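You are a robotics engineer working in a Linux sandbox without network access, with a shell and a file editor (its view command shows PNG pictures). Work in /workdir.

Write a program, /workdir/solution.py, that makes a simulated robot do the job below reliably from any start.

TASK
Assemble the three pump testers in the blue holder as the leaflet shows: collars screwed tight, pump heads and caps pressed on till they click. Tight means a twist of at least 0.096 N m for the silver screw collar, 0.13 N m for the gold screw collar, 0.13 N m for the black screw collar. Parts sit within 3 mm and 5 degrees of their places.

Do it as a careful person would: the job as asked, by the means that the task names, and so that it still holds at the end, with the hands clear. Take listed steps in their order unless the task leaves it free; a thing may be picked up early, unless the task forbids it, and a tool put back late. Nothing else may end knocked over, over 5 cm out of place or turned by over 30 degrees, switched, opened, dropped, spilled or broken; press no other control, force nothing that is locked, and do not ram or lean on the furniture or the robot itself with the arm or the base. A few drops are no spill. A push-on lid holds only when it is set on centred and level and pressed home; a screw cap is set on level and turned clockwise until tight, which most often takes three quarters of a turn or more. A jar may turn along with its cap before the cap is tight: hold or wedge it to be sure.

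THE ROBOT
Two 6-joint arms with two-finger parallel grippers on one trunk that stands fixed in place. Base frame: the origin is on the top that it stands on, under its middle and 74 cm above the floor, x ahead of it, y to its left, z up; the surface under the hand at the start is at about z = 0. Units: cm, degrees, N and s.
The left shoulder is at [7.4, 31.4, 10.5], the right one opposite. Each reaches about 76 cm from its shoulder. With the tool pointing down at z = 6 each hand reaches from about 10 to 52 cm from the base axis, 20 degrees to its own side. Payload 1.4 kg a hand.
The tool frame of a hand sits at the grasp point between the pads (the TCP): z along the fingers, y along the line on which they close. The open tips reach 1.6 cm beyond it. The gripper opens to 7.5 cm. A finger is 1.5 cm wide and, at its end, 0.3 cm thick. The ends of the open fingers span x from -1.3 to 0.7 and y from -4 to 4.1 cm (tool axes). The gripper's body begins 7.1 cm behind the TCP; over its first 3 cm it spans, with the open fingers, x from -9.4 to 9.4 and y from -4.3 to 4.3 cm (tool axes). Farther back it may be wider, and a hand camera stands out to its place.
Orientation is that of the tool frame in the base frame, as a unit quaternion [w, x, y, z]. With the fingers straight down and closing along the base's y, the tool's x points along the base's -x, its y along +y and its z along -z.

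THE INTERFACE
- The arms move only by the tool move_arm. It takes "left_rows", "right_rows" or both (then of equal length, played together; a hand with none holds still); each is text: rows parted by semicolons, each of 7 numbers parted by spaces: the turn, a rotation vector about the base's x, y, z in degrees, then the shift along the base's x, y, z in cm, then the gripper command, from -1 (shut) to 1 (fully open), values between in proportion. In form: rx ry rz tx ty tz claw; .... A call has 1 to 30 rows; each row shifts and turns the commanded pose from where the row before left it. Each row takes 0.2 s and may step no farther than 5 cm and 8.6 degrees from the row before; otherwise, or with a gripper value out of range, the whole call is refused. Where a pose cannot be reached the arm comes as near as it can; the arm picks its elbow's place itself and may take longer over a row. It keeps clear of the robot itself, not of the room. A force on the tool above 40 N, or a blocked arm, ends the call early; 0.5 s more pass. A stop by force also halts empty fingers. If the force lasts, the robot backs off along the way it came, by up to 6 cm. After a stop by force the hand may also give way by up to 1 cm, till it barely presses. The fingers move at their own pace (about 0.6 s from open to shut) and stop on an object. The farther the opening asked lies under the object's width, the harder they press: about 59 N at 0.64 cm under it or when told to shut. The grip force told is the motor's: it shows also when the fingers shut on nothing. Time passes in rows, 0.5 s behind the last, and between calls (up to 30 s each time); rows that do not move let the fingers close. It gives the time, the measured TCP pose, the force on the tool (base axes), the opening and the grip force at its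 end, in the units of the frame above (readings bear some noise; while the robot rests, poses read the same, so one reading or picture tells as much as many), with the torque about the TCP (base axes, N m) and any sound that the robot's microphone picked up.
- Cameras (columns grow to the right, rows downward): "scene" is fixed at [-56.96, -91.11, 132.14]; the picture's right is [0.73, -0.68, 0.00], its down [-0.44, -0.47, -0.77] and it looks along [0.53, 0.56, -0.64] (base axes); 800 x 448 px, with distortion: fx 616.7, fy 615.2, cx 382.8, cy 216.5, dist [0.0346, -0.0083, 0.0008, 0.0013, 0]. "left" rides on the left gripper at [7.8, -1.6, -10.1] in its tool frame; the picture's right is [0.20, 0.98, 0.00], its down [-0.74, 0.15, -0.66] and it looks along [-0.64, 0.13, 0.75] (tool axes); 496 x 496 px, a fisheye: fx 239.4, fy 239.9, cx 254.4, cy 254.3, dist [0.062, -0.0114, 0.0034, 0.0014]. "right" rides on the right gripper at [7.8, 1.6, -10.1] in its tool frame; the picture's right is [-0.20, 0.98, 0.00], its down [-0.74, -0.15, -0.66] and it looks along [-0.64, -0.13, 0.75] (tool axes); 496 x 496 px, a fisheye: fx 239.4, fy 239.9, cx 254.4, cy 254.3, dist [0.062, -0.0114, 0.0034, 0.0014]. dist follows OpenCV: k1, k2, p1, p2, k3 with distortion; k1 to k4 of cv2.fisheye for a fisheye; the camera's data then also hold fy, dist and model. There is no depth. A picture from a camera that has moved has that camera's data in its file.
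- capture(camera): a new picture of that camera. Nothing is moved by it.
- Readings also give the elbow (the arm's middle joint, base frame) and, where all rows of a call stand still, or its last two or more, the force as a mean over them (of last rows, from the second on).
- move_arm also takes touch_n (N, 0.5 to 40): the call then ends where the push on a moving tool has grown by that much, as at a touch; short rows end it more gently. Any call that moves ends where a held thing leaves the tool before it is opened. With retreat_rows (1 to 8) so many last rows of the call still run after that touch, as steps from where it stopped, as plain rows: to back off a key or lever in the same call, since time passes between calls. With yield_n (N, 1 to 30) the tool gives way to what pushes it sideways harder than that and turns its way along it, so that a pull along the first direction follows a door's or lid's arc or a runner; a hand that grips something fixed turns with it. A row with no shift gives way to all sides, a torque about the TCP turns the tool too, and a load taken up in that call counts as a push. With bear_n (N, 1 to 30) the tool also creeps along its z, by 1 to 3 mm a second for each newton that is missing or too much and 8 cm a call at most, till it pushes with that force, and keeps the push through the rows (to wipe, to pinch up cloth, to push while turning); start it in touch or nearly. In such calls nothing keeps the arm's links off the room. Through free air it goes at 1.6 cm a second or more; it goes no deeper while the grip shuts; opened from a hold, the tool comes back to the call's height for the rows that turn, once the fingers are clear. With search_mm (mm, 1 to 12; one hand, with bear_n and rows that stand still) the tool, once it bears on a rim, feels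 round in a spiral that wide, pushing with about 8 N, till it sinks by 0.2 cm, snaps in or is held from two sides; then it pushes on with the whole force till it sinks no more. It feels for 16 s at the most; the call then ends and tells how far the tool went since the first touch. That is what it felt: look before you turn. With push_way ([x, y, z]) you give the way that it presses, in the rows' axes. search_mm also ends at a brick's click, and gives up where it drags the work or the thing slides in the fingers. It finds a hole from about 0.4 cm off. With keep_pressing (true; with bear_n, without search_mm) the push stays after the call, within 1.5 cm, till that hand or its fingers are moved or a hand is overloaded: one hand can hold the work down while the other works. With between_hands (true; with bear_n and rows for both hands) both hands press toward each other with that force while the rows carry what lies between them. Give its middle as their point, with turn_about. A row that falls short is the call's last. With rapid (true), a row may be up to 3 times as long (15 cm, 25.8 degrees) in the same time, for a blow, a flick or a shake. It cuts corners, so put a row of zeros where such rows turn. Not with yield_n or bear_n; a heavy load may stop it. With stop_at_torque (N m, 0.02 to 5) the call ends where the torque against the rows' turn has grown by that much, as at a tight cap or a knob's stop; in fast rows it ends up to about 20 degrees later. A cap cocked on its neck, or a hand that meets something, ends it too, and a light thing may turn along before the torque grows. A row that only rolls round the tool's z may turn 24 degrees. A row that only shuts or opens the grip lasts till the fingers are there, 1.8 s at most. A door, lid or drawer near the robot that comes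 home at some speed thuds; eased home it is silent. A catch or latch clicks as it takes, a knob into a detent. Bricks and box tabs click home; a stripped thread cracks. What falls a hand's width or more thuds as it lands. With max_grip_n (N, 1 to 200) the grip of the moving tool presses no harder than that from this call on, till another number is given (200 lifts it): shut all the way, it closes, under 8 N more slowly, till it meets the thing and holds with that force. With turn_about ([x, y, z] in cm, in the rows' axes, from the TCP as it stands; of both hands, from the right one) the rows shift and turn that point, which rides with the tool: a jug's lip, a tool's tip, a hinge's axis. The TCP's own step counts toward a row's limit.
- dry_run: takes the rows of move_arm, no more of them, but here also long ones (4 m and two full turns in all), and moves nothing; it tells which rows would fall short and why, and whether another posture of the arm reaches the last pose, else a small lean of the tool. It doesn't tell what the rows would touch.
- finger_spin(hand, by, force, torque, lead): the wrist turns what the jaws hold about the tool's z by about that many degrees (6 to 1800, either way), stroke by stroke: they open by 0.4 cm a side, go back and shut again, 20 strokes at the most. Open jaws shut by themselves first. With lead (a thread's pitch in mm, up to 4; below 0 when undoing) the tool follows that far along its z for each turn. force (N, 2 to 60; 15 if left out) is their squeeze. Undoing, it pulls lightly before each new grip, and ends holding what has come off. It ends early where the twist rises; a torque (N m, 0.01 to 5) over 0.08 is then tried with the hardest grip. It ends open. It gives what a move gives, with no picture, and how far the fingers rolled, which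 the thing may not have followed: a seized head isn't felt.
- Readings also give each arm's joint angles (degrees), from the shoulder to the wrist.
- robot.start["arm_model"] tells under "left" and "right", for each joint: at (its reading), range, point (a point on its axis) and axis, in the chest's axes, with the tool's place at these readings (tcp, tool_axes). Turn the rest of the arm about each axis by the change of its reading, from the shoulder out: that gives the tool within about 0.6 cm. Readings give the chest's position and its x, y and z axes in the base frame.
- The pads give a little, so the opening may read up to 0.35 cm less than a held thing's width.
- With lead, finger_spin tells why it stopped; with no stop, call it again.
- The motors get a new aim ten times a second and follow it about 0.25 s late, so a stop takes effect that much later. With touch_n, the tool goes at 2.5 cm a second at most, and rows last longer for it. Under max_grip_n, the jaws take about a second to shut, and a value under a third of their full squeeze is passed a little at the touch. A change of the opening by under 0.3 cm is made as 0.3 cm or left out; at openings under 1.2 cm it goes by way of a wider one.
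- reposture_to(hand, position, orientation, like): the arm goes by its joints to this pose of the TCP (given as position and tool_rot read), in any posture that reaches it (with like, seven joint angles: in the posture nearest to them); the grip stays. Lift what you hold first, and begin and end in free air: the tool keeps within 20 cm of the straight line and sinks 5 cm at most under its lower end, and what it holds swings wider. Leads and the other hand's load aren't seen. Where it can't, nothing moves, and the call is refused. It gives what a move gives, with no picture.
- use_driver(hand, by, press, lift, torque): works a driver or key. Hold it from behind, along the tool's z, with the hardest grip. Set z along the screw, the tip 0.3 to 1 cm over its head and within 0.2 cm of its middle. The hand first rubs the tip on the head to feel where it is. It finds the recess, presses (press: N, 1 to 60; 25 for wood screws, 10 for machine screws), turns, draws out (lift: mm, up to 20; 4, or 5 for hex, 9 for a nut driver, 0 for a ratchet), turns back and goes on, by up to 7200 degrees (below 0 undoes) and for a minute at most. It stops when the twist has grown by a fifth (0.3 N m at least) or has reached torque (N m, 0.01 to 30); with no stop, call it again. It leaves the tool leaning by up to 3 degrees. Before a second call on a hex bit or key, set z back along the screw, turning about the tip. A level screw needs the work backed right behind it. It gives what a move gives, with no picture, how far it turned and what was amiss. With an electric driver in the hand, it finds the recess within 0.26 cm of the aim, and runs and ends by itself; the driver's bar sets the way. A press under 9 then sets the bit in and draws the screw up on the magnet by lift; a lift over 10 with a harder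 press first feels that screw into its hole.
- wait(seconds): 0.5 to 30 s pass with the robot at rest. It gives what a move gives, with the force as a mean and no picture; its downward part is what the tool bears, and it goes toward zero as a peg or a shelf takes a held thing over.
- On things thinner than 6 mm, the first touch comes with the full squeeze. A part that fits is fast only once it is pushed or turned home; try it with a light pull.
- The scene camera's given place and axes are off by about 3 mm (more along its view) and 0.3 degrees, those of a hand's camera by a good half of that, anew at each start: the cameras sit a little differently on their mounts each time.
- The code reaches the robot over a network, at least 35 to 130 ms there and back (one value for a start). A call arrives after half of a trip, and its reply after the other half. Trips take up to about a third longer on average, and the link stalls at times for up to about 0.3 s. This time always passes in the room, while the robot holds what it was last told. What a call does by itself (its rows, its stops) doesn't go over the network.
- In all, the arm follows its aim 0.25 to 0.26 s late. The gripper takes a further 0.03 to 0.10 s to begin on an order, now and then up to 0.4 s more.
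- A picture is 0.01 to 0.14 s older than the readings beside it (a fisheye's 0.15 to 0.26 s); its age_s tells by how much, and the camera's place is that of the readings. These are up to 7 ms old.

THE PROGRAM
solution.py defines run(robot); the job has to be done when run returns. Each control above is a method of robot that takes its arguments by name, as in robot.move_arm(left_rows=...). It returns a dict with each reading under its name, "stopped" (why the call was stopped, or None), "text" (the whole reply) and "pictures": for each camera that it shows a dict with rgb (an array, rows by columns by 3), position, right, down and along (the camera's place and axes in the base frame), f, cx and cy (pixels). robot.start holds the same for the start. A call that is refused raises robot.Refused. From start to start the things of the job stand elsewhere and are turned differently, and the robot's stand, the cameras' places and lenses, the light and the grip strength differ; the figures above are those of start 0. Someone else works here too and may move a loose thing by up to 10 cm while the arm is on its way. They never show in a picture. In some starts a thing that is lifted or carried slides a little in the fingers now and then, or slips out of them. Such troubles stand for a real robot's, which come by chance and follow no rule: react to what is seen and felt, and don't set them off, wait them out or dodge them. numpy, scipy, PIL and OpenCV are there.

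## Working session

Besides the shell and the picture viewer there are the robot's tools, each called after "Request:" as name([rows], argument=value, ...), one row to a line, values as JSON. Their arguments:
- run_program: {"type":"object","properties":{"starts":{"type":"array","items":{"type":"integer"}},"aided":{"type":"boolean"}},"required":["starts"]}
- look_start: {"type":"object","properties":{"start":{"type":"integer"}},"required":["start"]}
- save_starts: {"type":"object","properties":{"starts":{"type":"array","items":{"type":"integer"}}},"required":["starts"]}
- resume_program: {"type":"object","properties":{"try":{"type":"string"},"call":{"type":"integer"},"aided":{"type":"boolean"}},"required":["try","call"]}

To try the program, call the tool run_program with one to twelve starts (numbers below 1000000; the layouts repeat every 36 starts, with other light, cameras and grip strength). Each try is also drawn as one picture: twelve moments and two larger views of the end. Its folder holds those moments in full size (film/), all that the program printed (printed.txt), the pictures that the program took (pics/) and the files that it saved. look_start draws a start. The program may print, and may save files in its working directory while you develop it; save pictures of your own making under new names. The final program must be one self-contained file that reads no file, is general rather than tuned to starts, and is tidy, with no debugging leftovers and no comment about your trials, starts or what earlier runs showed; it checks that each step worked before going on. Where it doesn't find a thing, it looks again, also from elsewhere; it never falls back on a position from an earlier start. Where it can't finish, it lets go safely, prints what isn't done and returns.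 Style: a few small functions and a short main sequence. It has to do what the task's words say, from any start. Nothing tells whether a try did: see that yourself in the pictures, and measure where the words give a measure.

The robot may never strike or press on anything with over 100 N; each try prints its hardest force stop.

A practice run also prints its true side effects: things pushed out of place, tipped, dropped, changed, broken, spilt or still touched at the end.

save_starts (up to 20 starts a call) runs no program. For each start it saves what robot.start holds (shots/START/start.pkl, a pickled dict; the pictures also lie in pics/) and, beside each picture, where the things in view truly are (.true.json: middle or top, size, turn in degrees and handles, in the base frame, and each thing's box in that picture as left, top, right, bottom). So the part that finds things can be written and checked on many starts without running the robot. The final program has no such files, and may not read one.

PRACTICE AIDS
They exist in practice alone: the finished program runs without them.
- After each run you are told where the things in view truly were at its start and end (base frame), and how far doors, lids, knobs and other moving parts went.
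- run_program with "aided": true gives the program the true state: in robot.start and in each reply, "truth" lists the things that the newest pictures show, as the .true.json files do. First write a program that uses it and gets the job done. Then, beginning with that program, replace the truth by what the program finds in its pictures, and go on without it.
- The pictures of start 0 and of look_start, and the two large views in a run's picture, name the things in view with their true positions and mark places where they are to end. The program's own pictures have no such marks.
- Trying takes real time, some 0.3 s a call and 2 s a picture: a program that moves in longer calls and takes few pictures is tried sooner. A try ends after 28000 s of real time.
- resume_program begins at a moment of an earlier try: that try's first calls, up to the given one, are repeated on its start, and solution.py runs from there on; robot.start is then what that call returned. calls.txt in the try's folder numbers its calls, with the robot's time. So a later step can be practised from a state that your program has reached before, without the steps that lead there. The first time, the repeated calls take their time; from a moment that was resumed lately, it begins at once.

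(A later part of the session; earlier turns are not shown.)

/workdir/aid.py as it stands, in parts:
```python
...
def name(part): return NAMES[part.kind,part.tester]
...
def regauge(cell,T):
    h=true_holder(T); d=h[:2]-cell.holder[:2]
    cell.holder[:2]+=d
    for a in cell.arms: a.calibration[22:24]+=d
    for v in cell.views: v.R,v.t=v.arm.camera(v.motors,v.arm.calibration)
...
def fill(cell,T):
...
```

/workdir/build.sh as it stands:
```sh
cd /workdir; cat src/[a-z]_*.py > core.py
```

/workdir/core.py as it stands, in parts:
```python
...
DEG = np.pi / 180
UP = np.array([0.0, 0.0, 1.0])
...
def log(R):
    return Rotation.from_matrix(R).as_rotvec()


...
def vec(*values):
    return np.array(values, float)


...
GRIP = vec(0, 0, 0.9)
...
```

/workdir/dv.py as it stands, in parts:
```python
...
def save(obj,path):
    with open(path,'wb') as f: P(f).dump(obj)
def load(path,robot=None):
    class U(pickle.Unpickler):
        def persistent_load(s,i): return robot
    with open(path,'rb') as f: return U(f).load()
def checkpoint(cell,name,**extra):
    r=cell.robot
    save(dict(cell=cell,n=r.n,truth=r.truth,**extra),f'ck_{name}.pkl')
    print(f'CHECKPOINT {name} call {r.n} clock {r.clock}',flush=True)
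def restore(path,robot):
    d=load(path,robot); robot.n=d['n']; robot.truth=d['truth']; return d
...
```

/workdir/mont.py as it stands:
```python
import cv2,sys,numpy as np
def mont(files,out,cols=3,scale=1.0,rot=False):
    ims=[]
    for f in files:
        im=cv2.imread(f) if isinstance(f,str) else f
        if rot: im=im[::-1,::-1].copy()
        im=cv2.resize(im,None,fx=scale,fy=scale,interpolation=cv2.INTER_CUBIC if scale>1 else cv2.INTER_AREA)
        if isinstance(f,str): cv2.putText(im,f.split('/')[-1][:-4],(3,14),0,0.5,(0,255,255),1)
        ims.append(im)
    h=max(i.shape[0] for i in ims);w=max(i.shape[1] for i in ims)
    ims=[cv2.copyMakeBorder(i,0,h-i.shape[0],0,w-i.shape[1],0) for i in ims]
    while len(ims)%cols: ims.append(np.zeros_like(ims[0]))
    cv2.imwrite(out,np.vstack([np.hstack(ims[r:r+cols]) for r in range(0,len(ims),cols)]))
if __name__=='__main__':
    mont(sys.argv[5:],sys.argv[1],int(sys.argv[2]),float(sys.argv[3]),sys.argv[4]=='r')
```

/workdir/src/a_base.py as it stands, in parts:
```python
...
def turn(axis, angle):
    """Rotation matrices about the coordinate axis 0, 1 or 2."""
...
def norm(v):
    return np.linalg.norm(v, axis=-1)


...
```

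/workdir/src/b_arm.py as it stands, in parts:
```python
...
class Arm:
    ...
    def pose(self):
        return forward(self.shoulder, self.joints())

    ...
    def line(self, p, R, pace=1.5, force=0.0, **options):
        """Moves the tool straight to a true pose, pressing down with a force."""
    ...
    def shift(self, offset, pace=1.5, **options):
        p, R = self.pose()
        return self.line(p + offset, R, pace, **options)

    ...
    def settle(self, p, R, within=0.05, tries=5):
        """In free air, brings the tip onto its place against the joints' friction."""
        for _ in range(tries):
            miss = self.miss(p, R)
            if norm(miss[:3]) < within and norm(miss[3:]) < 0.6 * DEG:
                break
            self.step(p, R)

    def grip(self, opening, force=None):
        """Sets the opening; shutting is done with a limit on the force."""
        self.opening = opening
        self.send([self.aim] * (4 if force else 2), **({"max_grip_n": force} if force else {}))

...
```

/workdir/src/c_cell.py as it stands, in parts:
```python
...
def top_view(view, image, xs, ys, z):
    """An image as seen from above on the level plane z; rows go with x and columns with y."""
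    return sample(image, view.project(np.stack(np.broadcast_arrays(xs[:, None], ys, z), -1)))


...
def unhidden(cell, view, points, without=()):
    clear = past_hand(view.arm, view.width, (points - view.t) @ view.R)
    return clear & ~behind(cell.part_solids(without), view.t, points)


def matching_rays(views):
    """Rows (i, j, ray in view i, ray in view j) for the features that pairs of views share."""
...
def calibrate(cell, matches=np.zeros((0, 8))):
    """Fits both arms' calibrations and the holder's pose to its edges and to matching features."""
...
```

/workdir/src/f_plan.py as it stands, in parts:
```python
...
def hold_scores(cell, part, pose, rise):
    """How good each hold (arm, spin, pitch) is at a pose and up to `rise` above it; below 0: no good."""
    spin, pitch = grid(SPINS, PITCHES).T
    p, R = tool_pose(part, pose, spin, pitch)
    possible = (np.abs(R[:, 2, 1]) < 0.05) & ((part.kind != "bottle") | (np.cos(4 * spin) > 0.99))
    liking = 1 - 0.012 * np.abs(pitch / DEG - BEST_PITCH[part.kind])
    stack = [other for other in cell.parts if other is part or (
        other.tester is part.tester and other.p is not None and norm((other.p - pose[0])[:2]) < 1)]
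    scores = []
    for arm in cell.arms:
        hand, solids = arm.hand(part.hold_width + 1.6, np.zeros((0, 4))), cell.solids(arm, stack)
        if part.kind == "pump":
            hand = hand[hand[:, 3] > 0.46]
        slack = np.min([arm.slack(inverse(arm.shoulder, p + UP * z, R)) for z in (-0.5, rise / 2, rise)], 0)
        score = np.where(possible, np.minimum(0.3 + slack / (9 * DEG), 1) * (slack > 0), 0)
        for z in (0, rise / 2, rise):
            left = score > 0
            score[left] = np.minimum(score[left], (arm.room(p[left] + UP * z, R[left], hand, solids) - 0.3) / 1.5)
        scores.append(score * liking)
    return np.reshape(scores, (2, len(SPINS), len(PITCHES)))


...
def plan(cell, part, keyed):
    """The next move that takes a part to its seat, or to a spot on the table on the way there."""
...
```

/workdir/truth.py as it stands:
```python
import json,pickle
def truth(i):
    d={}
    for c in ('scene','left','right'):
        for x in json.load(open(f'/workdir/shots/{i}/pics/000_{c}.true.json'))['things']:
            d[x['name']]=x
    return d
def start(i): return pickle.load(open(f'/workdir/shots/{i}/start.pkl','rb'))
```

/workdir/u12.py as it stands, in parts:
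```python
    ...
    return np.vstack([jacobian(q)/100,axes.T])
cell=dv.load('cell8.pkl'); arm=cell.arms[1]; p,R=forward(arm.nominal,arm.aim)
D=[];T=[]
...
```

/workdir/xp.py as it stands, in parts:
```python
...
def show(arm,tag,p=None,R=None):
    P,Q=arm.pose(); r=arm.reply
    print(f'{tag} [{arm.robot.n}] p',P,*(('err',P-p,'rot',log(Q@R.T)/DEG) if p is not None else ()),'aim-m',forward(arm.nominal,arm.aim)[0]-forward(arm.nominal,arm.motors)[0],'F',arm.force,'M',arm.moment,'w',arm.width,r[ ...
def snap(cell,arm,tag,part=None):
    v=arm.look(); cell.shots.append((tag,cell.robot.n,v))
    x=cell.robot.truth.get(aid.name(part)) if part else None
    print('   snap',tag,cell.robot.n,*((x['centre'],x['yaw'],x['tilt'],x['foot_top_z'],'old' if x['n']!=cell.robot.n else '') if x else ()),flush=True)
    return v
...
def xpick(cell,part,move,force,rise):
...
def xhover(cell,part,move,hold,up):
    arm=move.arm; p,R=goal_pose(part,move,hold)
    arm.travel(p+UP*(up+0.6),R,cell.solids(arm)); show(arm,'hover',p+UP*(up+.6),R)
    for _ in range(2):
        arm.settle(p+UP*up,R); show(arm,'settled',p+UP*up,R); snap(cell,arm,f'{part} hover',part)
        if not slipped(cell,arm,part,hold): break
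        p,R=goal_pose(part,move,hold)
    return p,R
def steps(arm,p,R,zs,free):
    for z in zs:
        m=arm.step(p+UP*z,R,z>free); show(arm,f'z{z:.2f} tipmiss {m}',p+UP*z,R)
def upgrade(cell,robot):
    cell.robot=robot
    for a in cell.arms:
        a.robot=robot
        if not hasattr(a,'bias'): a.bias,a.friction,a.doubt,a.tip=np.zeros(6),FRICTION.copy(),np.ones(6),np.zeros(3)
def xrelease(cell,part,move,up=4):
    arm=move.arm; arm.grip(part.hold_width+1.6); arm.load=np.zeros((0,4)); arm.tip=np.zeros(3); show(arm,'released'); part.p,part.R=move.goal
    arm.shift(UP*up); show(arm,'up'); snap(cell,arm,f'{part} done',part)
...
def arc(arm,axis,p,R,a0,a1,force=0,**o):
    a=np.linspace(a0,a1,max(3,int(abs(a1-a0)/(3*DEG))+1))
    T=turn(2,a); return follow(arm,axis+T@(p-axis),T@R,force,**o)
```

```bash
cd /workdir && cat > solution.py <<'EOF'
import sys;sys.path.insert(0,'/workdir')
from xp import *
@guard
def run(robot):
    d=dv.restore('/workdir/runs/011_start8/ck_stroke5.pkl',robot); cell=d['cell']; cell.shots=[]
    part=cell.parts[8]; arm=cell.arms[1]; p,R,axis=d['p'],d['R'],d['axis']
    tight=0
    for stroke in range(6,14):
        f=(12,12,20,35,60)[tight] if tight else 12
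        arm.grip(0,f); show(arm,f'gripped {f}',p,R); a=0; was=False
        while a<90:
            s=3 if (was or tight) else 6
            arc(arm,axis,p,R,-a*DEG,-(a+s)*DEG,2,pace=2.5); a+=s
            P,Q=arm.pose(); lag=log(Q@(turn(2,-a*DEG)@R).T)[2]/DEG
            print(stroke,a,'z %.2f yawlag %.2f lag6 %.2f Mz %.2f'%((P+Q@GRIP-axis)[2],lag,(arm.aim-arm.motors)[5]/DEG,arm.moment[2]),arm.width,flush=True)
            was=was or lag>1.0
            if tight and a>=24: break
        tight+=was
        snap(cell,arm,'turned',part)
        arm.grip(part.hold_width+1.0)
        z=robot.truth[aid.name(part)]['foot_top_z'][0]; dz=z-part.p[2]; part.p[2]=z; p=p+UP*dz; axis=axis+UP*dz
        arc(arm,axis,p,R,-a*DEG,0,0,pace=2.5); arm.settle(p,R)
        dv.checkpoint(cell,f'stroke{stroke}',p=p,R=R,axis=axis)
        if tight==5: break
EOF
```

```text
(no output)
```

Request:
resume_program(try="011_start8", call=596, aided=true)

```text
start 8: the program ran to its end; ended at 841 s after 150 calls; force stops 0; side effects: none; picture: runs/012_start8/film.png
truly, at the start (base frame, cm): serum tester bottle middle [23.7, -30.2, 4.1], turned 106.0 degrees; short dip tube pump middle [38.0, 23.0, 8.5], turned -90.0 degrees; foundation tester bottle middle [24.4, -15.4, 4.6], turned 154.0 degrees; medium dip tube pump middle [38.0, 35.0, 8.0], turned -90.0 degrees; cleanser tester bottle middle [16.4, -46.8, 5.3], turned 94.0 degrees; long dip tube pump middle [38.0, 29.0, 7.3], turned -90.0 degrees; silver screw collar middle [19.0, -36.6, 0.9], turned 144.0 degrees; silver pump head middle [13.8, 33.4, 0.8], turned 65.0 degrees; silver rimmed cap middle [21.6, 14.8, 1.4], turned -132.0 degrees; gold screw collar middle [40.0, -10.9, 0.9], turned 102.0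 degrees; gold pump head middle [13.1, 21.5, 0.8], turned 108.0 degrees; gold rimmed cap middle [14.9, 0.9, 1.6], turned -13.0 degrees; black screw collar middle [15.9, -11.7, 0.9], turned -18.0 degrees; black pump head middle [23.4, 32.3, 0.8], turned -111.0 degrees; black rimmed cap middle [31.9, -39.1, 1.8], turned 144.0 degrees; tester leaflet middle [54.1, -23.4, 13.3], turned -90.0 degrees
truly, at the end (base frame, cm): serum tester bottle middle [31.6, 6.4, 4.7], turned 90.0 degrees; short dip tube pump middle [31.7, 6.4, 6.5], turned 169.0 degrees; foundation tester bottle middle [31.5, -2.1, 5.2], turned 90.0 degrees; medium dip tube pump middle [31.5, -2.0, 7.0], turned -169.0 degrees; cleanser tester bottle middle [31.6, -10.5, 5.9], turned 88.0 degrees; long dip tube pump middle [31.6, -10.5, 7.6], turned -124.0 degrees; silver screw collar middle [31.8, 6.4, 9.6], turned -62.0 degrees; silver pump head middle [13.8, 33.4, 0.8], turned 65.0 degrees; silver rimmed cap middle [21.6, 14.8, 1.4], turned -132.0 degrees; gold screw collar middle [31.4, -1.9, 10.6], turned 42.0 degrees; gold pump head middle [13.1, 21.5, 0.8], turned 108.0 degrees; gold rimmed cap middle [14.9, 0.9, 1.6], turned -13.0 degrees; black screw collar middle [31.6, -10.5, 10.8], turned -47.0 degrees; black pump head middle [23.4, 32.3, 0.8], turned -111.0 degrees; black rimmed cap middle [31.9, -39.1, 1.8], turned 144.0 degrees; tester leaflet middle [54.1, -23.4, 13.3], turned -90.0 degrees
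truly, parts that move: brown shipping carton front top flap turns from 90 (shut) to 0 (open) degrees: 0 at the start, 0 to 0 on the way, 0 at the end
 -0.07] F [0.4 1.  0. ] M [-0.01  0.04 -0.01] w 2.97 8.4
9 3 z -0.15 yawlag -0.10 lag6 0.53 Mz 0.06 2.97
9 6 z -0.14 yawlag 0.10 lag6 0.51 Mz 0.12 2.94
9 9 z -0.15 yawlag -0.10 lag6 0.27 Mz 0.09 2.9
9 12 z -0.13 yawlag 0.13 lag6 0.43 Mz 0.13 2.87
9 15 z -0.17 yawlag 0.73 lag6 0.98 Mz 0.18 2.87
9 18 z -0.18 yawlag 1.06 lag6 1.34 Mz 0.30 2.87
9 21 z -0.19 yawlag 1.16 lag6 1.48 Mz 0.25 2.9
9 24 z -0.19 yawlag 1.18 lag6 1.41 Mz 0.29 2.94
   snap turned 690 [31.6, -10.5, 10.8] -40.0 0 [9.9, 11.7] 
CHECKPOINT stroke9 call 694 clock 789.9
gripped 20 [695] p [ 31.6  -10.51  12.05] err [-0.   -0.01 -0.05] rot [ 0.03 -0.1  -0.1 ] aim-m [ 0.22  0.02 -0.2 ] F [ 0.9 -1.   1. ] M [ 0.02  0.05 -0.02] w 2.94 15.9
10 3 z -0.12 yawlag 0.39 lag6 1.10 Mz 0.05 2.94
10 6 z -0.13 yawlag 0.30 lag6 0.87 Mz 0.13 2.9
10 9 z -0.13 yawlag -0.02 lag6 0.54 Mz 0.08 2.87
10 12 z -0.13 yawlag 0.00 lag6 0.60 Mz 0.14 2.83
10 15 z -0.14 yawlag 1.19 lag6 1.55 Mz 0.18 2.83
10 18 z -0.14 yawlag 1.88 lag6 2.19 Mz 0.32 2.83
10 21 z -0.15 yawlag 2.26 lag6 2.54 Mz 0.38 2.87
10 24 z -0.16 yawlag 2.07 lag6 2.37 Mz 0.36 2.9
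   snap turned 705 [31.6, -10.5, 10.8] -41.0 0 [9.9, 11.7] 
CHECKPOINT stroke10 call 712 clock 808.2
gripped 35 [713] p [ 31.67 -10.41  12.02] err [ 0.07  0.09 -0.08] rot [-0.31  0.1  -0.11] aim-m [ 0.03 -0.21 -0.07] F [-1.7 -0.8 -0.4] M [ 0.07 -0.02  0.05] w 2.94 33.6
11 3 z -0.11 yawlag 1.15 lag6 1.68 Mz 0.29 2.94
11 6 z -0.10 yawlag 1.10 lag6 1.67 Mz 0.24 2.9
11 9 z -0.10 yawlag 0.41 lag6 1.14 Mz 0.18 2.87
11 12 z -0.09 yawlag -0.13 lag6 0.50 Mz 0.11 2.83
11 15 z -0.09 yawlag 1.18 lag6 1.75 Mz 0.24 2.83
11 18 z -0.10 yawlag 1.88 lag6 2.29 Mz 0.41 2.8
11 21 z -0.10 yawlag 2.98 lag6 3.23 Mz 0.54 2.83
11 24 z -0.10 yawlag 3.49 lag6 3.67 Mz 0.67 2.83
   snap turned 723 [31.6, -10.5, 10.8] -43.0 0 [9.9, 11.7] 
CHECKPOINT stroke11 call 728 clock 823.7
gripped 60 [729] p [ 31.58 -10.5   12.11] err [-0.02  0.    0.01] rot [-0.03 -0.19 -0.11] aim-m [-0.08 -0.2   0.29] F [2.7 1.7 0.6] M [0.01 0.02 0.03] w 2.9 57.6
12 3 z -0.09 yawlag 1.60 lag6 2.22 Mz 0.31 2.9
12 6 z -0.07 yawlag 2.73 lag6 3.20 Mz 0.60 2.9
12 9 z -0.07 yawlag 2.43 lag6 2.76 Mz 0.53 2.9
12 12 z -0.09 yawlag 2.22 lag6 2.52 Mz 0.41 2.9
12 15 z -0.08 yawlag 1.31 lag6 1.58 Mz 0.33 2.87
12 18 z -0.09 yawlag 1.10 lag6 1.42 Mz 0.20 2.83
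12 21 z -0.10 yawlag 1.57 lag6 1.86 Mz 0.32 2.8
12 24 z -0.12 yawlag 2.71 lag6 2.99 Mz 0.45 2.8
   snap turned 739 [31.5, -10.5, 10.8] -47.0 0 [9.9, 11.7] 
CHECKPOINT stroke12 call 746 clock 840.6
```

```bash
cd /workdir && cut -c1-140 runs/012_start8/printed.txt | sed 's/  */ /g' | head -120
```

```text
gripped 12 [597] p [ 31.61 -10.54 12.17] err [ 0.01 -0.04 -0.03] rot [-0.14 -0.07 -0.1 ] aim-m [-0.07 0.02 -0.35] F [ 0.3 0. -0.3] M [ 0
6 6 z -0.06 yawlag -0.50 lag6 0.27 Mz 0.08 2.87
6 12 z -0.08 yawlag -0.27 lag6 0.49 Mz 0.08 2.87
6 18 z -0.08 yawlag -0.32 lag6 0.50 Mz 0.10 2.87
6 24 z -0.06 yawlag -0.39 lag6 0.37 Mz 0.09 2.87
6 30 z -0.09 yawlag -0.21 lag6 0.52 Mz 0.06 2.87
6 36 z -0.10 yawlag -0.25 lag6 0.47 Mz 0.04 2.87
6 42 z -0.07 yawlag -0.24 lag6 0.51 Mz 0.12 2.87
6 48 z -0.07 yawlag -0.17 lag6 0.55 Mz 0.10 2.87
6 54 z -0.03 yawlag -0.22 lag6 0.48 Mz 0.08 2.87
6 60 z -0.04 yawlag -0.18 lag6 0.54 Mz 0.04 2.87
6 66 z -0.05 yawlag -0.37 lag6 0.30 Mz 0.06 2.87
6 72 z -0.05 yawlag -0.27 lag6 0.39 Mz 0.10 2.87
6 78 z -0.05 yawlag -0.37 lag6 0.30 Mz 0.05 2.87
6 84 z -0.06 yawlag -0.35 lag6 0.35 Mz 0.09 2.87
6 90 z -0.05 yawlag -0.26 lag6 0.43 Mz 0.07 2.87
 snap turned 614 [31.6, -10.6, 10.9] 66.0 1 [10.0, 11.8] 
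CHECKPOINT stroke6 call 621 clock 717.5
gripped 12 [622] p [ 31.54 -10.49 12.17] err [-0.06 0.01 -0.03] rot [ 0.04 -0.37 0.33] aim-m [ 0.02 -0.06 -0.34] F [ 0.3 -0.4 2.1] M [ 0
7 6 z -0.09 yawlag 0.02 lag6 0.71 Mz 0.07 2.97
7 12 z -0.10 yawlag 0.01 lag6 0.63 Mz 0.07 2.97
7 18 z -0.10 yawlag 0.08 lag6 0.64 Mz 0.09 2.97
7 24 z -0.12 yawlag -0.10 lag6 0.51 Mz 0.09 2.97
7 30 z -0.12 yawlag -0.06 lag6 0.57 Mz 0.07 2.97
7 36 z -0.09 yawlag -0.05 lag6 0.51 Mz 0.09 2.97
7 42 z -0.12 yawlag -0.03 lag6 0.65 Mz 0.02 2.97
7 48 z -0.09 yawlag 0.07 lag6 0.68 Mz 0.04 2.97
7 54 z -0.06 yawlag -0.03 lag6 0.62 Mz 0.08 2.97
7 60 z -0.07 yawlag -0.09 lag6 0.48 Mz 0.10 2.97
7 66 z -0.07 yawlag -0.14 lag6 0.44 Mz 0.07 2.97
7 72 z -0.06 yawlag 0.10 lag6 0.64 Mz 0.07 2.97
7 78 z -0.07 yawlag 0.00 lag6 0.54 Mz 0.08 2.97
7 84 z -0.11 yawlag 0.11 lag6 0.69 Mz 0.08 2.97
7 90 z -0.12 yawlag -0.21 lag6 0.37 Mz 0.08 2.97
 snap turned 639 [31.6, -10.5, 10.8] -23.0 0 [9.9, 11.7] 
CHECKPOINT stroke7 call 646 clock 742.3
gripped 12 [647] p [ 31.75 -10.41 11.82] err [ 0.15 0.09 -0.28] rot [-0.37 0.17 -0.2 ] aim-m [ 0.12 -0.12 -0.14] F [-1.9 -1.4 -0.6] M [ 0
8 6 z -0.29 yawlag 0.40 lag6 0.98 Mz 0.11 2.87
8 12 z -0.31 yawlag 0.56 lag6 1.01 Mz 0.08 2.87
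8 18 z -0.32 yawlag 1.48 lag6 1.81 Mz 0.26 2.87
8 21 z -0.34 yawlag 1.87 lag6 2.15 Mz 0.28 2.9
8 24 z -0.35 yawlag 1.30 lag6 1.68 Mz 0.19 2.94
8 27 z -0.36 yawlag 1.37 lag6 1.71 Mz 0.22 2.94
8 30 z -0.37 yawlag 1.15 lag6 1.44 Mz 0.27 2.97
8 33 z -0.36 yawlag 0.89 lag6 1.26 Mz 0.19 2.97
8 36 z -0.35 yawlag 0.80 lag6 1.18 Mz 0.17 2.97
8 39 z -0.34 yawlag 0.79 lag6 1.20 Mz 0.12 2.94
8 42 z -0.35 yawlag 0.49 lag6 0.92 Mz 0.14 2.94
8 45 z -0.35 yawlag 0.55 lag6 0.94 Mz 0.13 2.9
8 48 z -0.33 yawlag 0.34 lag6 0.76 Mz 0.10 2.87
8 51 z -0.32 yawlag 0.84 lag6 1.18 Mz 0.20 2.87
8 54 z -0.30 yawlag 1.16 lag6 1.49 Mz 0.25 2.87
8 57 z -0.29 yawlag 1.06 lag6 1.42 Mz 0.29 2.9
8 60 z -0.31 yawlag 1.31 lag6 1.65 Mz 0.27 2.94
8 63 z -0.31 yawlag 1.05 lag6 1.48 Mz 0.25 2.94
8 66 z -0.29 yawlag 0.93 lag6 1.41 Mz 0.21 2.94
8 69 z -0.26 yawlag 0.85 lag6 1.35 Mz 0.19 2.97
8 72 z -0.25 yawlag 0.41 lag6 0.90 Mz 0.14 2.9
8 75 z -0.24 yawlag 0.34 lag6 0.95 Mz 0.11 2.87
8 78 z -0.23 yawlag 0.25 lag6 0.81 Mz 0.17 2.83
8 81 z -0.23 yawlag 0.52 lag6 1.18 Mz 0.16 2.83
8 84 z -0.22 yawlag 0.52 lag6 1.26 Mz 0.14 2.83
8 87 z -0.19 yawlag 0.06 lag6 0.64 Mz 0.06 2.73
8 90 z -0.20 yawlag -0.72 lag6 0.24 Mz 0.03 1.82
 snap turned 676 [31.1, -10.4, 10.9] -38.0 3 [9.8, 11.9] 
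CHECKPOINT stroke8 call 679 clock 774.9
gripped 12 [680] p [ 31.57 -10.54 12.05] err [-0.03 -0.04 -0.05] rot [-0.07 -0.16 -0.02] aim-m [-0.01 -0.09 -0.07] F [0.4 1. 0. ] M [-0.01
9 3 z -0.15 yawlag -0.10 lag6 0.53 Mz 0.06 2.97
9 6 z -0.14 yawlag 0.10 lag6 0.51 Mz 0.12 2.94
9 9 z -0.15 yawlag -0.10 lag6 0.27 Mz 0.09 2.9
9 12 z -0.13 yawlag 0.13 lag6 0.43 Mz 0.13 2.87
9 15 z -0.17 yawlag 0.73 lag6 0.98 Mz 0.18 2.87
9 18 z -0.18 yawlag 1.06 lag6 1.34 Mz 0.30 2.87
9 21 z -0.19 yawlag 1.16 lag6 1.48 Mz 0.25 2.9
9 24 z -0.19 yawlag 1.18 lag6 1.41 Mz 0.29 2.94
 snap turned 690 [31.6, -10.5, 10.8] -40.0 0 [9.9, 11.7] 
CHECKPOINT stroke9 call 694 clock 789.9
gripped 20 [695] p [ 31.6 -10.51 12.05] err [-0. -0.01 -0.05] rot [ 0.03 -0.1 -0.1 ] aim-m [ 0.22 0.02 -0.2 ] F [ 0.9 -1. 1. ] M [ 0
10 3 z -0.12 yawlag 0.39 lag6 1.10 Mz 0.05 2.94
10 6 z -0.13 yawlag 0.30 lag6 0.87 Mz 0.13 2.9
10 9 z -0.13 yawlag -0.02 lag6 0.54 Mz 0.08 2.87
10 12 z -0.13 yawlag 0.00 lag6 0.60 Mz 0.14 2.83
10 15 z -0.14 yawlag 1.19 lag6 1.55 Mz 0.18 2.83
10 18 z -0.14 yawlag 1.88 lag6 2.19 Mz 0.32 2.83
10 21 z -0.15 yawlag 2.26 lag6 2.54 Mz 0.38 2.87
10 24 z -0.16 yawlag 2.07 lag6 2.37 Mz 0.36 2.9
 snap turned 705 [31.6, -10.5, 10.8] -41.0 0 [9.9, 11.7] 
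CHECKPOINT stroke10 call 712 clock 808.2
gripped 35 [713] p [ 31.67 -10.41 12.02] err [ 0.07 0.09 -0.08] rot [-0.31 0.1 -0.11] aim-m [ 0.03 -0.21 -0.07] F [-1.7 -0.8 -0.4] M [ 0
11 3 z -0.11 yawlag 1.15 lag6 1.68 Mz 0.29 2.94
11 6 z -0.10 yawlag 1.10 lag6 1.67 Mz 0.24 2.9
11 9 z -0.10 yawlag 0.41 lag6 1.14 Mz 0.18 2.87
11 12 z -0.09 yawlag -0.13 lag6 0.50 Mz 0.11 2.83
11 15 z -0.09 yawlag 1.18 lag6 1.75 Mz 0.24 2.83
11 18 z -0.10 yawlag 1.88 lag6 2.29 Mz 0.41 2.8
11 21 z -0.10 yawlag 2.98 lag6 3.23 Mz 0.54 2.83
11 24 z -0.10 yawlag 3.49 lag6 3.67 Mz 0.67 2.83
 snap turned 723 [31.6, -10.5, 10.8] -43.0 0 [9.9, 11.7] 
CHECKPOINT stroke11 call 728 clock 823.7
gripped 60 [729] p [ 31.58 -10.5 12.11] err [-0.02 0. 0.01] rot [-0.03 -0.19 -0.11] aim-m [-0.08 -0.2 0.29] F [2.7 1.7 0.6] M [0.01 
12 3 z -0.09 yawlag 1.60 lag6 2.22 Mz 0.31 2.9
12 6 z -0.07 yawlag 2.73 lag6 3.20 Mz 0.60 2.9
12 9 z -0.07 yawlag 2.43 lag6 2.76 Mz 0.53 2.9
12 12 z -0.09 yawlag 2.22 lag6 2.52 Mz 0.41 2.9
12 15 z -0.08 yawlag 1.31 lag6 1.58 Mz 0.33 2.87
12 18 z -0.09 yawlag 1.10 lag6 1.42 Mz 0.20 2.83
12 21 z -0.10 yawlag 1.57 lag6 1.86 Mz 0.32 2.8
12 24 z -0.12 yawlag 2.71 lag6 2.99 Mz 0.45 2.8
 snap turned 739 [31.5, -10.5, 10.8] -47.0 0 [9.9, 11.7] 
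CHECKPOINT stroke12 call 746 clock 840.6
```

```bash
cd /workdir && cat > w1.py <<'EOF'
from xp import *
from mont import mont
cell=dv.load('cell8.pkl'); upgrade(cell,None); T=truth(8)
calibrate(cell,matching_rays(cell.views)); aid.regauge(cell,T); aid.fill(cell,T)
dv.save(cell,'cell8r.pkl')
ims=[]
for part in cell.parts[9:]:
    c=np.array(T[aid.name(part)]['centre'])
    vs=[v for v in cell.views if unhidden(cell,v,c[None],[part])[0]]
    vs.sort(key=lambda v:norm(v.t-c))
    for v in vs[:6]:
        im=top_view(v,v.rgb,c[0]+np.arange(4.5,-4.5,-0.04),c[1]+np.arange(4.5,-4.5,-0.04),c[2])
        im=np.ascontiguousarray(np.uint8(im[...,::-1])); cv2.putText(im,'%.0f'%norm(v.t-c),(3,14),0,0.5,(0,255,255),1); ims.append(im)
    ims+=[ims[0]*0]*(6-len(vs[:6]))
    print(part,T[aid.name(part)])
mont(ims,'v/m.png',6)
EOF
python3 w1.py
```

```text
serum head {'name': 'silver pump head', 'centre': [13.8, 33.4, 0.8], 'size': [1.5, 1.5, 1.6], 'yaw': 65.0, 'tilt': 0, 'foot_top_z': [0.0, 1.6]}
foundation head {'name': 'gold pump head', 'centre': [13.1, 21.5, 0.8], 'size': [1.6, 1.6, 1.6], 'yaw': 108.0, 'tilt': 0, 'foot_top_z': [0.0, 1.6]}
cleanser head {'name': 'black pump head', 'centre': [23.4, 32.3, 0.8], 'size': [1.8, 1.8, 1.6], 'yaw': -111.0, 'tilt': 0, 'foot_top_z': [0.0, 1.6]}
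serum cap {'name': 'silver rimmed cap', 'centre': [21.6, 14.8, 1.4], 'size': [2.9, 2.9, 5.0], 'yaw': -132.0, 'tilt': 90, 'foot_top_z': [0.0, 2.9]}
foundation cap {'name': 'gold rimmed cap', 'centre': [14.9, 0.9, 1.6], 'size': [3.2, 3.2, 5.0], 'yaw': -13.0, 'tilt': 90, 'foot_top_z': [0.0, 3.2]}
cleanser cap {'name': 'black rimmed cap', 'centre': [31.9, -39.1, 1.8], 'size': [3.5, 3.5, 5.0], 'yaw': 144.0, 'tilt': 90, 'foot_top_z': [0.0, 3.5], 'box': [108, 78, 163, 154]}
```

View /workdir/v/m.png

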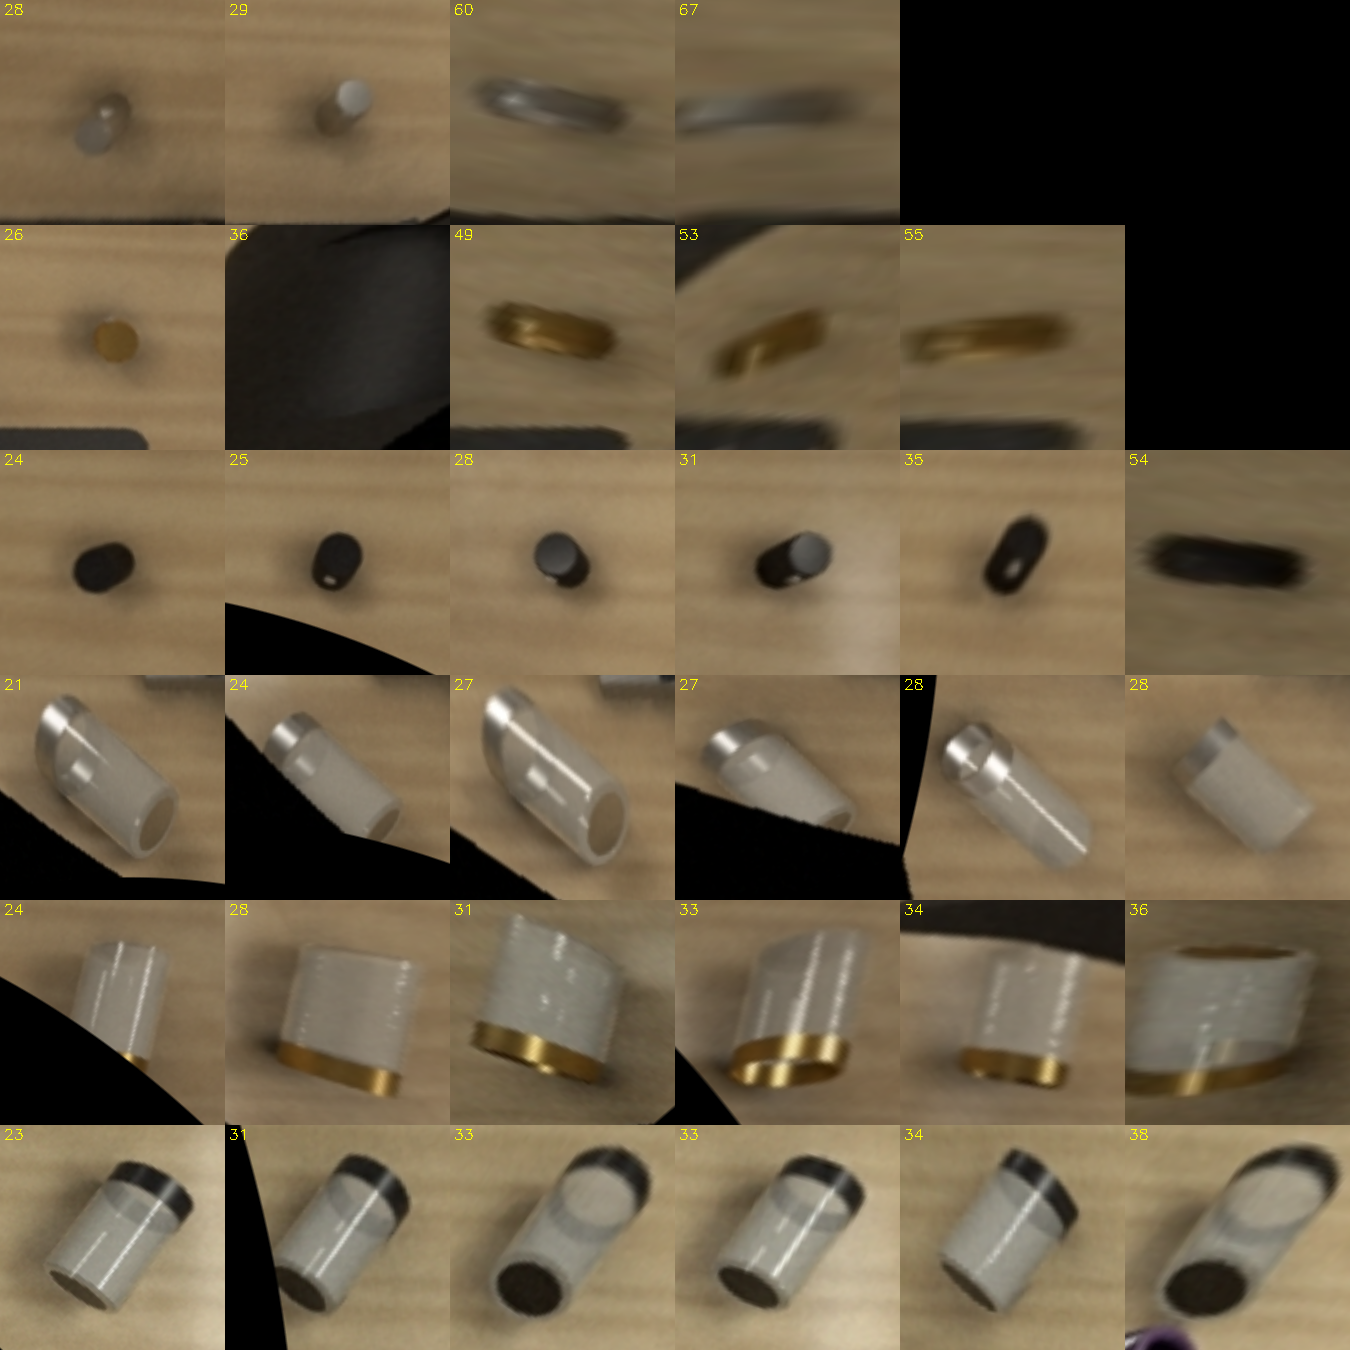

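```bash
cd /workdir && sed -i 's/^PITCHES = .*/PITCHES = np.arange(-90, 91, 5) * DEG/; s/liking = 1 - 0.012 \* np.abs(pitch \/ DEG - BEST_PITCH\[part.kind\])/liking = np.maximum(1 - 0.012 * np.abs(np.abs(pitch) \/ DEG - BEST_PITCH[part.kind]), 0)/' src/f_plan.py && sh build.sh && cat > solution.py <<'EOF'
import sys;sys.path.insert(0,'/workdir')
from xp import *
@guard
def run(robot):
    d=dv.restore('/workdir/runs/012_start8/ck_stroke10.pkl',robot); cell=d['cell']; cell.shots=[]
    arm=cell.arms[1]; arm.tip=np.zeros(3); arm.shift(UP*5)
    part=cell.parts[11]
    move=plan(cell,part,False); arm=move.arm; print(part,arm.name,move.pitch/DEG,move.goal_spin/DEG,move.score,move.goal[0])
    hold=xpick(cell,part,move,40,4)
    p,R=xhover(cell,part,move,hold,1.6)
    x=robot.truth[aid.name(part)]['centre']; y=robot.truth['long dip tube pump']['centre']; P,Q=arm.pose()
    p[:2]=P[:2]+np.subtract(y,x)[:2]; arm.settle(p+UP*1.2,R); snap(cell,arm,'aligned',part)
    steps(arm,p,R,(0.9,0.6,0.3,0,-0.3),1)
    snap(cell,arm,f'{part} on',part)
    dv.checkpoint(cell,'headon',move=move,p=p,R=R,hold=hold)
    for f in (3,6,9,12,15,18,22,26,30):
        P,Q=arm.pose(); arm.line(vec(*p[:2],P[2]-0.05),R,force=f); show(arm,f'f{f}',p,R); snap(cell,arm,f'f{f}',part); print(robot.truth['long dip tube pump']['foot_top_z'])
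    for f in (15,0):
        P,Q=arm.pose(); arm.line(P,Q,force=f); show(arm,f'f{f}',p,R)
    xrelease(cell,part,move,4)
    dv.checkpoint(cell,'head')
    part=cell.parts[14]
    move=plan(cell,part,False); arm=move.arm; print(part,arm.name,move.pitch/DEG,move.spin/DEG,move.goal_spin/DEG,move.score,move.goal[0])
    hold=xpick(cell,part,move,15,4)
    p,R=xhover(cell,part,move,hold,5.5)
    x=robot.truth[aid.name(part)]['centre']; y=robot.truth['black screw collar']['centre']; P,Q=arm.pose()
    p[:2]=P[:2]+np.subtract(y,x)[:2]; arm.settle(p+UP*4.8,R); snap(cell,arm,'aligned',part)
    steps(arm,p,R,(4,3.2,2.5,2.0,1.6,1.2,0.9,0.6,0.3,0,-0.3),4)
    snap(cell,arm,f'{part} on',part)
    dv.checkpoint(cell,'capon',move=move,p=p,R=R,hold=hold)
    xrelease(cell,part,move,4)
    dv.checkpoint(cell,'capfree',move=move,p=p,R=R,hold=hold)
EOF
```

```text
(no output)
```

Request:
resume_program(try="012_start8", call=712, aided=true)

```text
start 8: the program ran to its end; ended at 888 s after 76 calls; force stops 0; side effects: none; picture: runs/013_start8/film.png
truly, at the start (base frame, cm): serum tester bottle middle [23.7, -30.2, 4.1], turned 106.0 degrees; short dip tube pump middle [38.0, 23.0, 8.5], turned -90.0 degrees; foundation tester bottle middle [24.4, -15.4, 4.6], turned 154.0 degrees; medium dip tube pump middle [38.0, 35.0, 8.0], turned -90.0 degrees; cleanser tester bottle middle [16.4, -46.8, 5.3], turned 94.0 degrees; long dip tube pump middle [38.0, 29.0, 7.3], turned -90.0 degrees; silver screw collar middle [19.0, -36.6, 0.9], turned 144.0 degrees; silver pump head middle [13.8, 33.4, 0.8], turned 65.0 degrees; silver rimmed cap middle [21.6, 14.8, 1.4], turned -132.0 degrees; gold screw collar middle [40.0, -10.9, 0.9], turned 102.0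 degrees; gold pump head middle [13.1, 21.5, 0.8], turned 108.0 degrees; gold rimmed cap middle [14.9, 0.9, 1.6], turned -13.0 degrees; black screw collar middle [15.9, -11.7, 0.9], turned -18.0 degrees; black pump head middle [23.4, 32.3, 0.8], turned -111.0 degrees; black rimmed cap middle [31.9, -39.1, 1.8], turned 144.0 degrees; tester leaflet middle [54.1, -23.4, 13.3], turned -90.0 degrees
truly, at the end (base frame, cm): serum tester bottle middle [31.6, 6.4, 4.7], turned 90.0 degrees; short dip tube pump middle [31.7, 6.4, 6.5], turned 169.0 degrees; foundation tester bottle middle [31.5, -2.1, 5.2], turned 90.0 degrees; medium dip tube pump middle [31.5, -2.0, 7.0], turned -169.0 degrees; cleanser tester bottle middle [31.6, -10.5, 5.9], turned 89.0 degrees; silver screw collar middle [31.8, 6.4, 9.6], turned -62.0 degrees; silver pump head middle [13.8, 33.4, 0.8], turned 65.0 degrees; silver rimmed cap middle [21.6, 14.8, 1.4], turned -132.0 degrees; gold screw collar middle [31.4, -1.9, 10.6], turned 42.0 degrees; gold pump head middle [13.1, 21.5, 0.8], turned 108.0 degrees; gold rimmed cap middle [14.9, 0.9, 1.6], turned -13.0 degrees; black screw collar middle [31.6, -10.5, 10.8], turned -40.0 degrees; black pump head middle [31.6, -10.5, 13.8], turned 1.0 degrees; black rimmed cap middle [31.9, -39.1, 1.8], turned 144.0 degrees; tester leaflet middle [54.1, -23.4, 13.3], turned -90.0 degrees; carton leaflet middle [50.6, 21.0, 13.3], turned 90.0 degrees
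0 [31.6, -10.5, 13.9] 1.0 1 [13.1, 14.7] 
[1.5, 13.8]
f18 [771] p [ 31.58 -10.28  14.29] err [-0.35  0.03 -0.91] rot [-0.18  1.18 -0.21] aim-m [-2.91  1.98 -8.19] F [-2.   1.1 17.9] M [0.14 0.13 0.01] w 1.68 33.0
   snap f18 773 [31.6, -10.5, 13.9] 1.0 1 [13.1, 14.7] 
[1.5, 13.8]
f22 [774] p [ 31.5  -10.21  14.02] err [-0.43  0.1  -1.19] rot [-0.06  1.34 -0.07] aim-m [-3.91  2.75 -9.71] F [-0.9 -1.  23.9] M [0.12 0.14 0.03] w 1.68 33.2
   snap f22 776 [31.6, -10.5, 13.9] 1.0 1 [13.0, 14.7] 
[1.5, 13.8]
  [777 876.6s] {} heard: snap | stopped: None
f26 [777] p [ 31.42 -10.26  13.37] err [-0.51  0.06 -1.84] rot [ 0.53  1.78 -0.23] aim-m [ -4.69   3.73 -10.77] F [-2.3  4.7 23.4] M [-0.04  0.03  0.09] w 1.68 33.0
   snap f26 779 [31.6, -10.5, 13.8] 1.0 1 [13.0, 14.6] 
[1.5, 13.8]
f30 [780] p [ 31.38 -10.27  13.3 ] err [-0.55  0.04 -1.9 ] rot [-0.04  1.68 -0.28] aim-m [ -5.62   4.63 -11.77] F [ 0.3 -2.2 29.8] M [0.14 0.09 0.03] w 1.68 33.6
   snap f30 782 [31.6, -10.5, 13.8] 1.0 1 [13.0, 14.6] 
[1.5, 13.8]
f15 [783] p [ 31.55 -10.33  14.22] err [-0.38 -0.02 -0.98] rot [-0.85  0.84 -0.2 ] aim-m [-3.04  1.8  -7.41] F [-1.7  2.4 14.9] M [ 0.04 -0.01  0.04] w 1.68 33.6
f0 [784] p [ 31.74 -10.42  14.69] err [-0.19 -0.11 -0.51] rot [-1.28 -0.15  0.01] aim-m [-0.13 -0.21 -0.2 ] F [-0.6  3.6 -2.4] M [ 0.01 -0.09  0.05] w 1.68 33.4
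released [785] p [ 31.7  -10.43  14.77] aim-m [-0.09 -0.2  -0.28] F [-1.2  4.6 -1.8] M [ 0.   -0.07 -0.01] w 3.39 0.1
up [786] p [ 31.78 -10.47  18.92] aim-m [-0.07 -0.11 -0.41] F [-1.4  4.6 -2.4] M [-0.03 -0.08 -0.03] w 3.39 0.1
   snap cleanser head done 788 [31.6, -10.5, 13.8] 1.0 0 [13.0, 14.6] 
CHECKPOINT head call 788 clock 887.8
cleanser cap right -59.99999999999999 180.0 345.0 0.9999999999999999 [ 31.59 -10.5   10.3 ]
Traceback (most recent call last):
  File "/workdir/xp.py", line 61, in run
    try: f(robot)
         ~^^^^^^^
  File "solution.py", line 24, in run
    hold=xpick(cell,part,move,15,4)
  File "/workdir/xp.py", line 16, in xpick
    arm=move.arm; cell.take_turn(arm)
                  ~~~~~~~~~~~~~~^^^^^
  File "/workdir/core.py", line 610, in take_turn
    self.park(other)
    ~~~~~~~~~^^^^^^^
  File "/workdir/core.py", line 614, in park
    arm.travel(*forward(arm.shoulder, parked(arm)), self.solids(arm))
    ~~~~~~~~~~^^^^^^^^^^^^^^^^^^^^^^^^^^^^^^^^^^^^^^^^^^^^^^^^^^^^^^^
  File "/workdir/core.py", line 534, in travel
    raise Trouble(f"no free way for the {self.name} arm")
core.Trouble: no free way for the left arm
```

```bash
cd /workdir && grep -v "^settled\|^down\|^hover" runs/013_start8/printed.txt | sed -e 's/ M \[[^]]*\]//; s/ p \[[^]]*\]//; s/  */ /g' | cut -c1-190 | head -90; ls runs/013_start8/pics/*.png | tr '\n' ' ' | sed 's#runs/013_start8/pics/##g'
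```

```text
cleanser head left -20.0 0.0 0.6297629749993582 [ 31.59 -10.5 13.3 ]
 snap cleanser head over 721 [23.4, 32.3, 0.8] -111.0 0 [0.0, 1.6] 
 snap cleanser head at 726 [23.4, 32.3, 0.8] -111.0 0 [0.0, 1.6] 
gripped [727] err [-0.19 -0.02 -0.04] rot [-0.03 0.67 -0.27] aim-m [ 0.07 -0.14 -0.41] F [-2.2 0.2 4.7] w 1.68 33.3
 snap cleanser head gripped 729 [23.1, 32.4, 0.8] -111.0 0 [0.0, 1.6] 
lifted [730] err [ 0.35 0.27 -0.25] rot [ 0.35 -0.68 0.11] aim-m [ 0.1 -0.02 0.46] F [ 1.4 -0.3 -2.3] w 1.68 33.6
 snap cleanser head lifted 732 [23.6, 32.7, 4.5] -111.0 1 [3.7, 5.3] 
 believed [23.59 32.65 4.55] truth-believed [ 0.01 0.05 -0.05]
 snap cleanser head hover 741 [31.1, -10.6, 15.7] 1.0 1 [14.9, 16.5] 
 believed [ 31.64 -10.42 15.58] truth-believed [-0.54 -0.18 0.12]
 snap aligned 748 [31.6, -10.5, 15.3] 1.0 1 [14.5, 16.1] 
z0.90 tipmiss [-0.17 0.34 -0.39] [749] err [ 0.16 -0.3 0.39] rot [-0.99 -0.39 0.1 ] aim-m [0.07 0.01 0.37] F [ 2.6 -8.7 3.6] w 1.68 33.6
z0.60 tipmiss [ 0. 0.36 -0.33] [750] err [-0.01 -0.34 0.33] rot [-0.68 -0.25 -0.02] aim-m [-0.03 -0.12 0.44] F [ 1.8 -3.7 1.4] w 1.68 33.2
z0.30 tipmiss [-0.16 0.25 -0.16] [751] err [ 0.16 -0.23 0.16] rot [-0.48 -0.15 0.31] aim-m [ 0.07 -0.06 0.62] F [ 0.1 -1.9 1.1] w 1.68 33.5
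z0.00 tipmiss [-0.07 0.4 -0.4 ] [752] err [ 0.06 -0.38 0.39] rot [-0.76 -0.29 -0.06] aim-m [-0.1 -0.11 0.37] F [ 1.9 -6.3 4. ] w 1.68 34.1
z-0.30 tipmiss [-0.14 0.35 -0.72] [753] err [ 0.12 -0.31 0.71] rot [-1.23 -0.54 0.13] aim-m [0.11 0. 0.05] F [ 1.3 -8.1 6.2] w 1.68 33.8
 snap cleanser head on 755 [31.8, -10.8, 14.6] 1.0 2 [13.8, 15.5] 
CHECKPOINT headon call 755 clock 858.4
f3 [756] err [-0.28 -0.14 -0.35] rot [ 0.46 0.9 -0.21] aim-m [-0.48 0.12 -1.09] F [0.5 0.3 1.4] w 1.68 33.5
 snap f3 758 [31.5, -10.5, 13.9] 1.0 1 [13.1, 14.7] 
[1.5, 13.8]
f6 [759] err [-0.11 -0.06 -0.46] rot [-0.1 0.68 0.01] aim-m [-0.65 0.33 -2.06] F [ 0.5 -4.3 6.8] w 1.68 33.0
 snap f6 761 [31.6, -10.5, 13.9] 1.0 1 [13.1, 14.7] 
[1.5, 13.8]
f9 [762] err [-0.29 -0.11 -0.54] rot [-0.29 0.82 -0.27] aim-m [-1.32 0.57 -3.47] F [ 0.2 -2. 8.8] w 1.68 33.5
 snap f9 764 [31.6, -10.5, 13.9] 1.0 1 [13.1, 14.7] 
[1.5, 13.8]
f12 [765] err [-0.27 -0.04 -0.68] rot [-0.16 0.99 -0.1 ] aim-m [-1.69 1.11 -5.27] F [ 0.6 -2.8 11.8] w 1.68 33.3
 snap f12 767 [31.6, -10.5, 13.9] 1.0 1 [13.1, 14.7] 
[1.5, 13.8]
f15 [768] err [-0.41 -0.01 -0.74] rot [-0.31 1.05 -0.24] aim-m [-2.31 1.44 -6.13] F [-0.1 1.7 13.3] w 1.68 32.9
 snap f15 770 [31.6, -10.5, 13.9] 1.0 1 [13.1, 14.7] 
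[1.5, 13.8]
f18 [771] err [-0.35 0.03 -0.91] rot [-0.18 1.18 -0.21] aim-m [-2.91 1.98 -8.19] F [-2. 1.1 17.9] w 1.68 33.0
 snap f18 773 [31.6, -10.5, 13.9] 1.0 1 [13.1, 14.7] 
[1.5, 13.8]
f22 [774] err [-0.43 0.1 -1.19] rot [-0.06 1.34 -0.07] aim-m [-3.91 2.75 -9.71] F [-0.9 -1. 23.9] w 1.68 33.2
 snap f22 776 [31.6, -10.5, 13.9] 1.0 1 [13.0, 14.7] 
[1.5, 13.8]
 [777 876.6s] {} heard: snap | stopped: None
f26 [777] err [-0.51 0.06 -1.84] rot [ 0.53 1.78 -0.23] aim-m [ -4.69 3.73 -10.77] F [-2.3 4.7 23.4] w 1.68 33.0
 snap f26 779 [31.6, -10.5, 13.8] 1.0 1 [13.0, 14.6] 
[1.5, 13.8]
f30 [780] err [-0.55 0.04 -1.9 ] rot [-0.04 1.68 -0.28] aim-m [ -5.62 4.63 -11.77] F [ 0.3 -2.2 29.8] w 1.68 33.6
 snap f30 782 [31.6, -10.5, 13.8] 1.0 1 [13.0, 14.6] 
[1.5, 13.8]
f15 [783] err [-0.38 -0.02 -0.98] rot [-0.85 0.84 -0.2 ] aim-m [-3.04 1.8 -7.41] F [-1.7 2.4 14.9] w 1.68 33.6
f0 [784] err [-0.19 -0.11 -0.51] rot [-1.28 -0.15 0.01] aim-m [-0.13 -0.21 -0.2 ] F [-0.6 3.6 -2.4] w 1.68 33.4
released [785] aim-m [-0.09 -0.2 -0.28] F [-1.2 4.6 -1.8] w 3.39 0.1
up [786] aim-m [-0.07 -0.11 -0.41] F [-1.4 4.6 -2.4] w 3.39 0.1
 snap cleanser head done 788 [31.6, -10.5, 13.8] 1.0 0 [13.0, 14.6] 
CHECKPOINT head call 788 clock 887.8
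cleanser cap right -59.99999999999999 180.0 345.0 0.9999999999999999 [ 31.59 -10.5 10.3 ]
Traceback (most recent call last):
 File "/workdir/xp.py", line 61, in run
 try: f(robot)
 ~^^^^^^^
 File "solution.py", line 24, in run
 hold=xpick(cell,part,move,15,4)
 File "/workdir/xp.py", line 16, in xpick
 arm=move.arm; cell.take_turn(arm)
 ~~~~~~~~~~~~~~^^^^^
 File "/workdir/core.py", line 610, in take_turn
 self.park(other)
 ~~~~~~~~~^^^^^^^
 File "/workdir/core.py", line 614, in park
 arm.travel(*forward(arm.shoulder, parked(arm)), self.solids(arm))
 ~~~~~~~~~~^^^^^^^^^^^^^^^^^^^^^^^^^^^^^^^^^^^^^^^^^^^^^^^^^^^^^^^
 File "/workdir/core.py", line 534, in travel
 raise Trouble(f"no free way for the {self.name} arm")
core.Trouble: no free way for the left arm
781_left.png 786_left.png 789_left.png 792_left.png 801_left.png 809_left.png 816_left.png 819_left.png 822_left.png 825_left.png 828_left.png 831_left.png 834_left.png 837_left.png 840_left.png 843_left.png 849_left.png 
```

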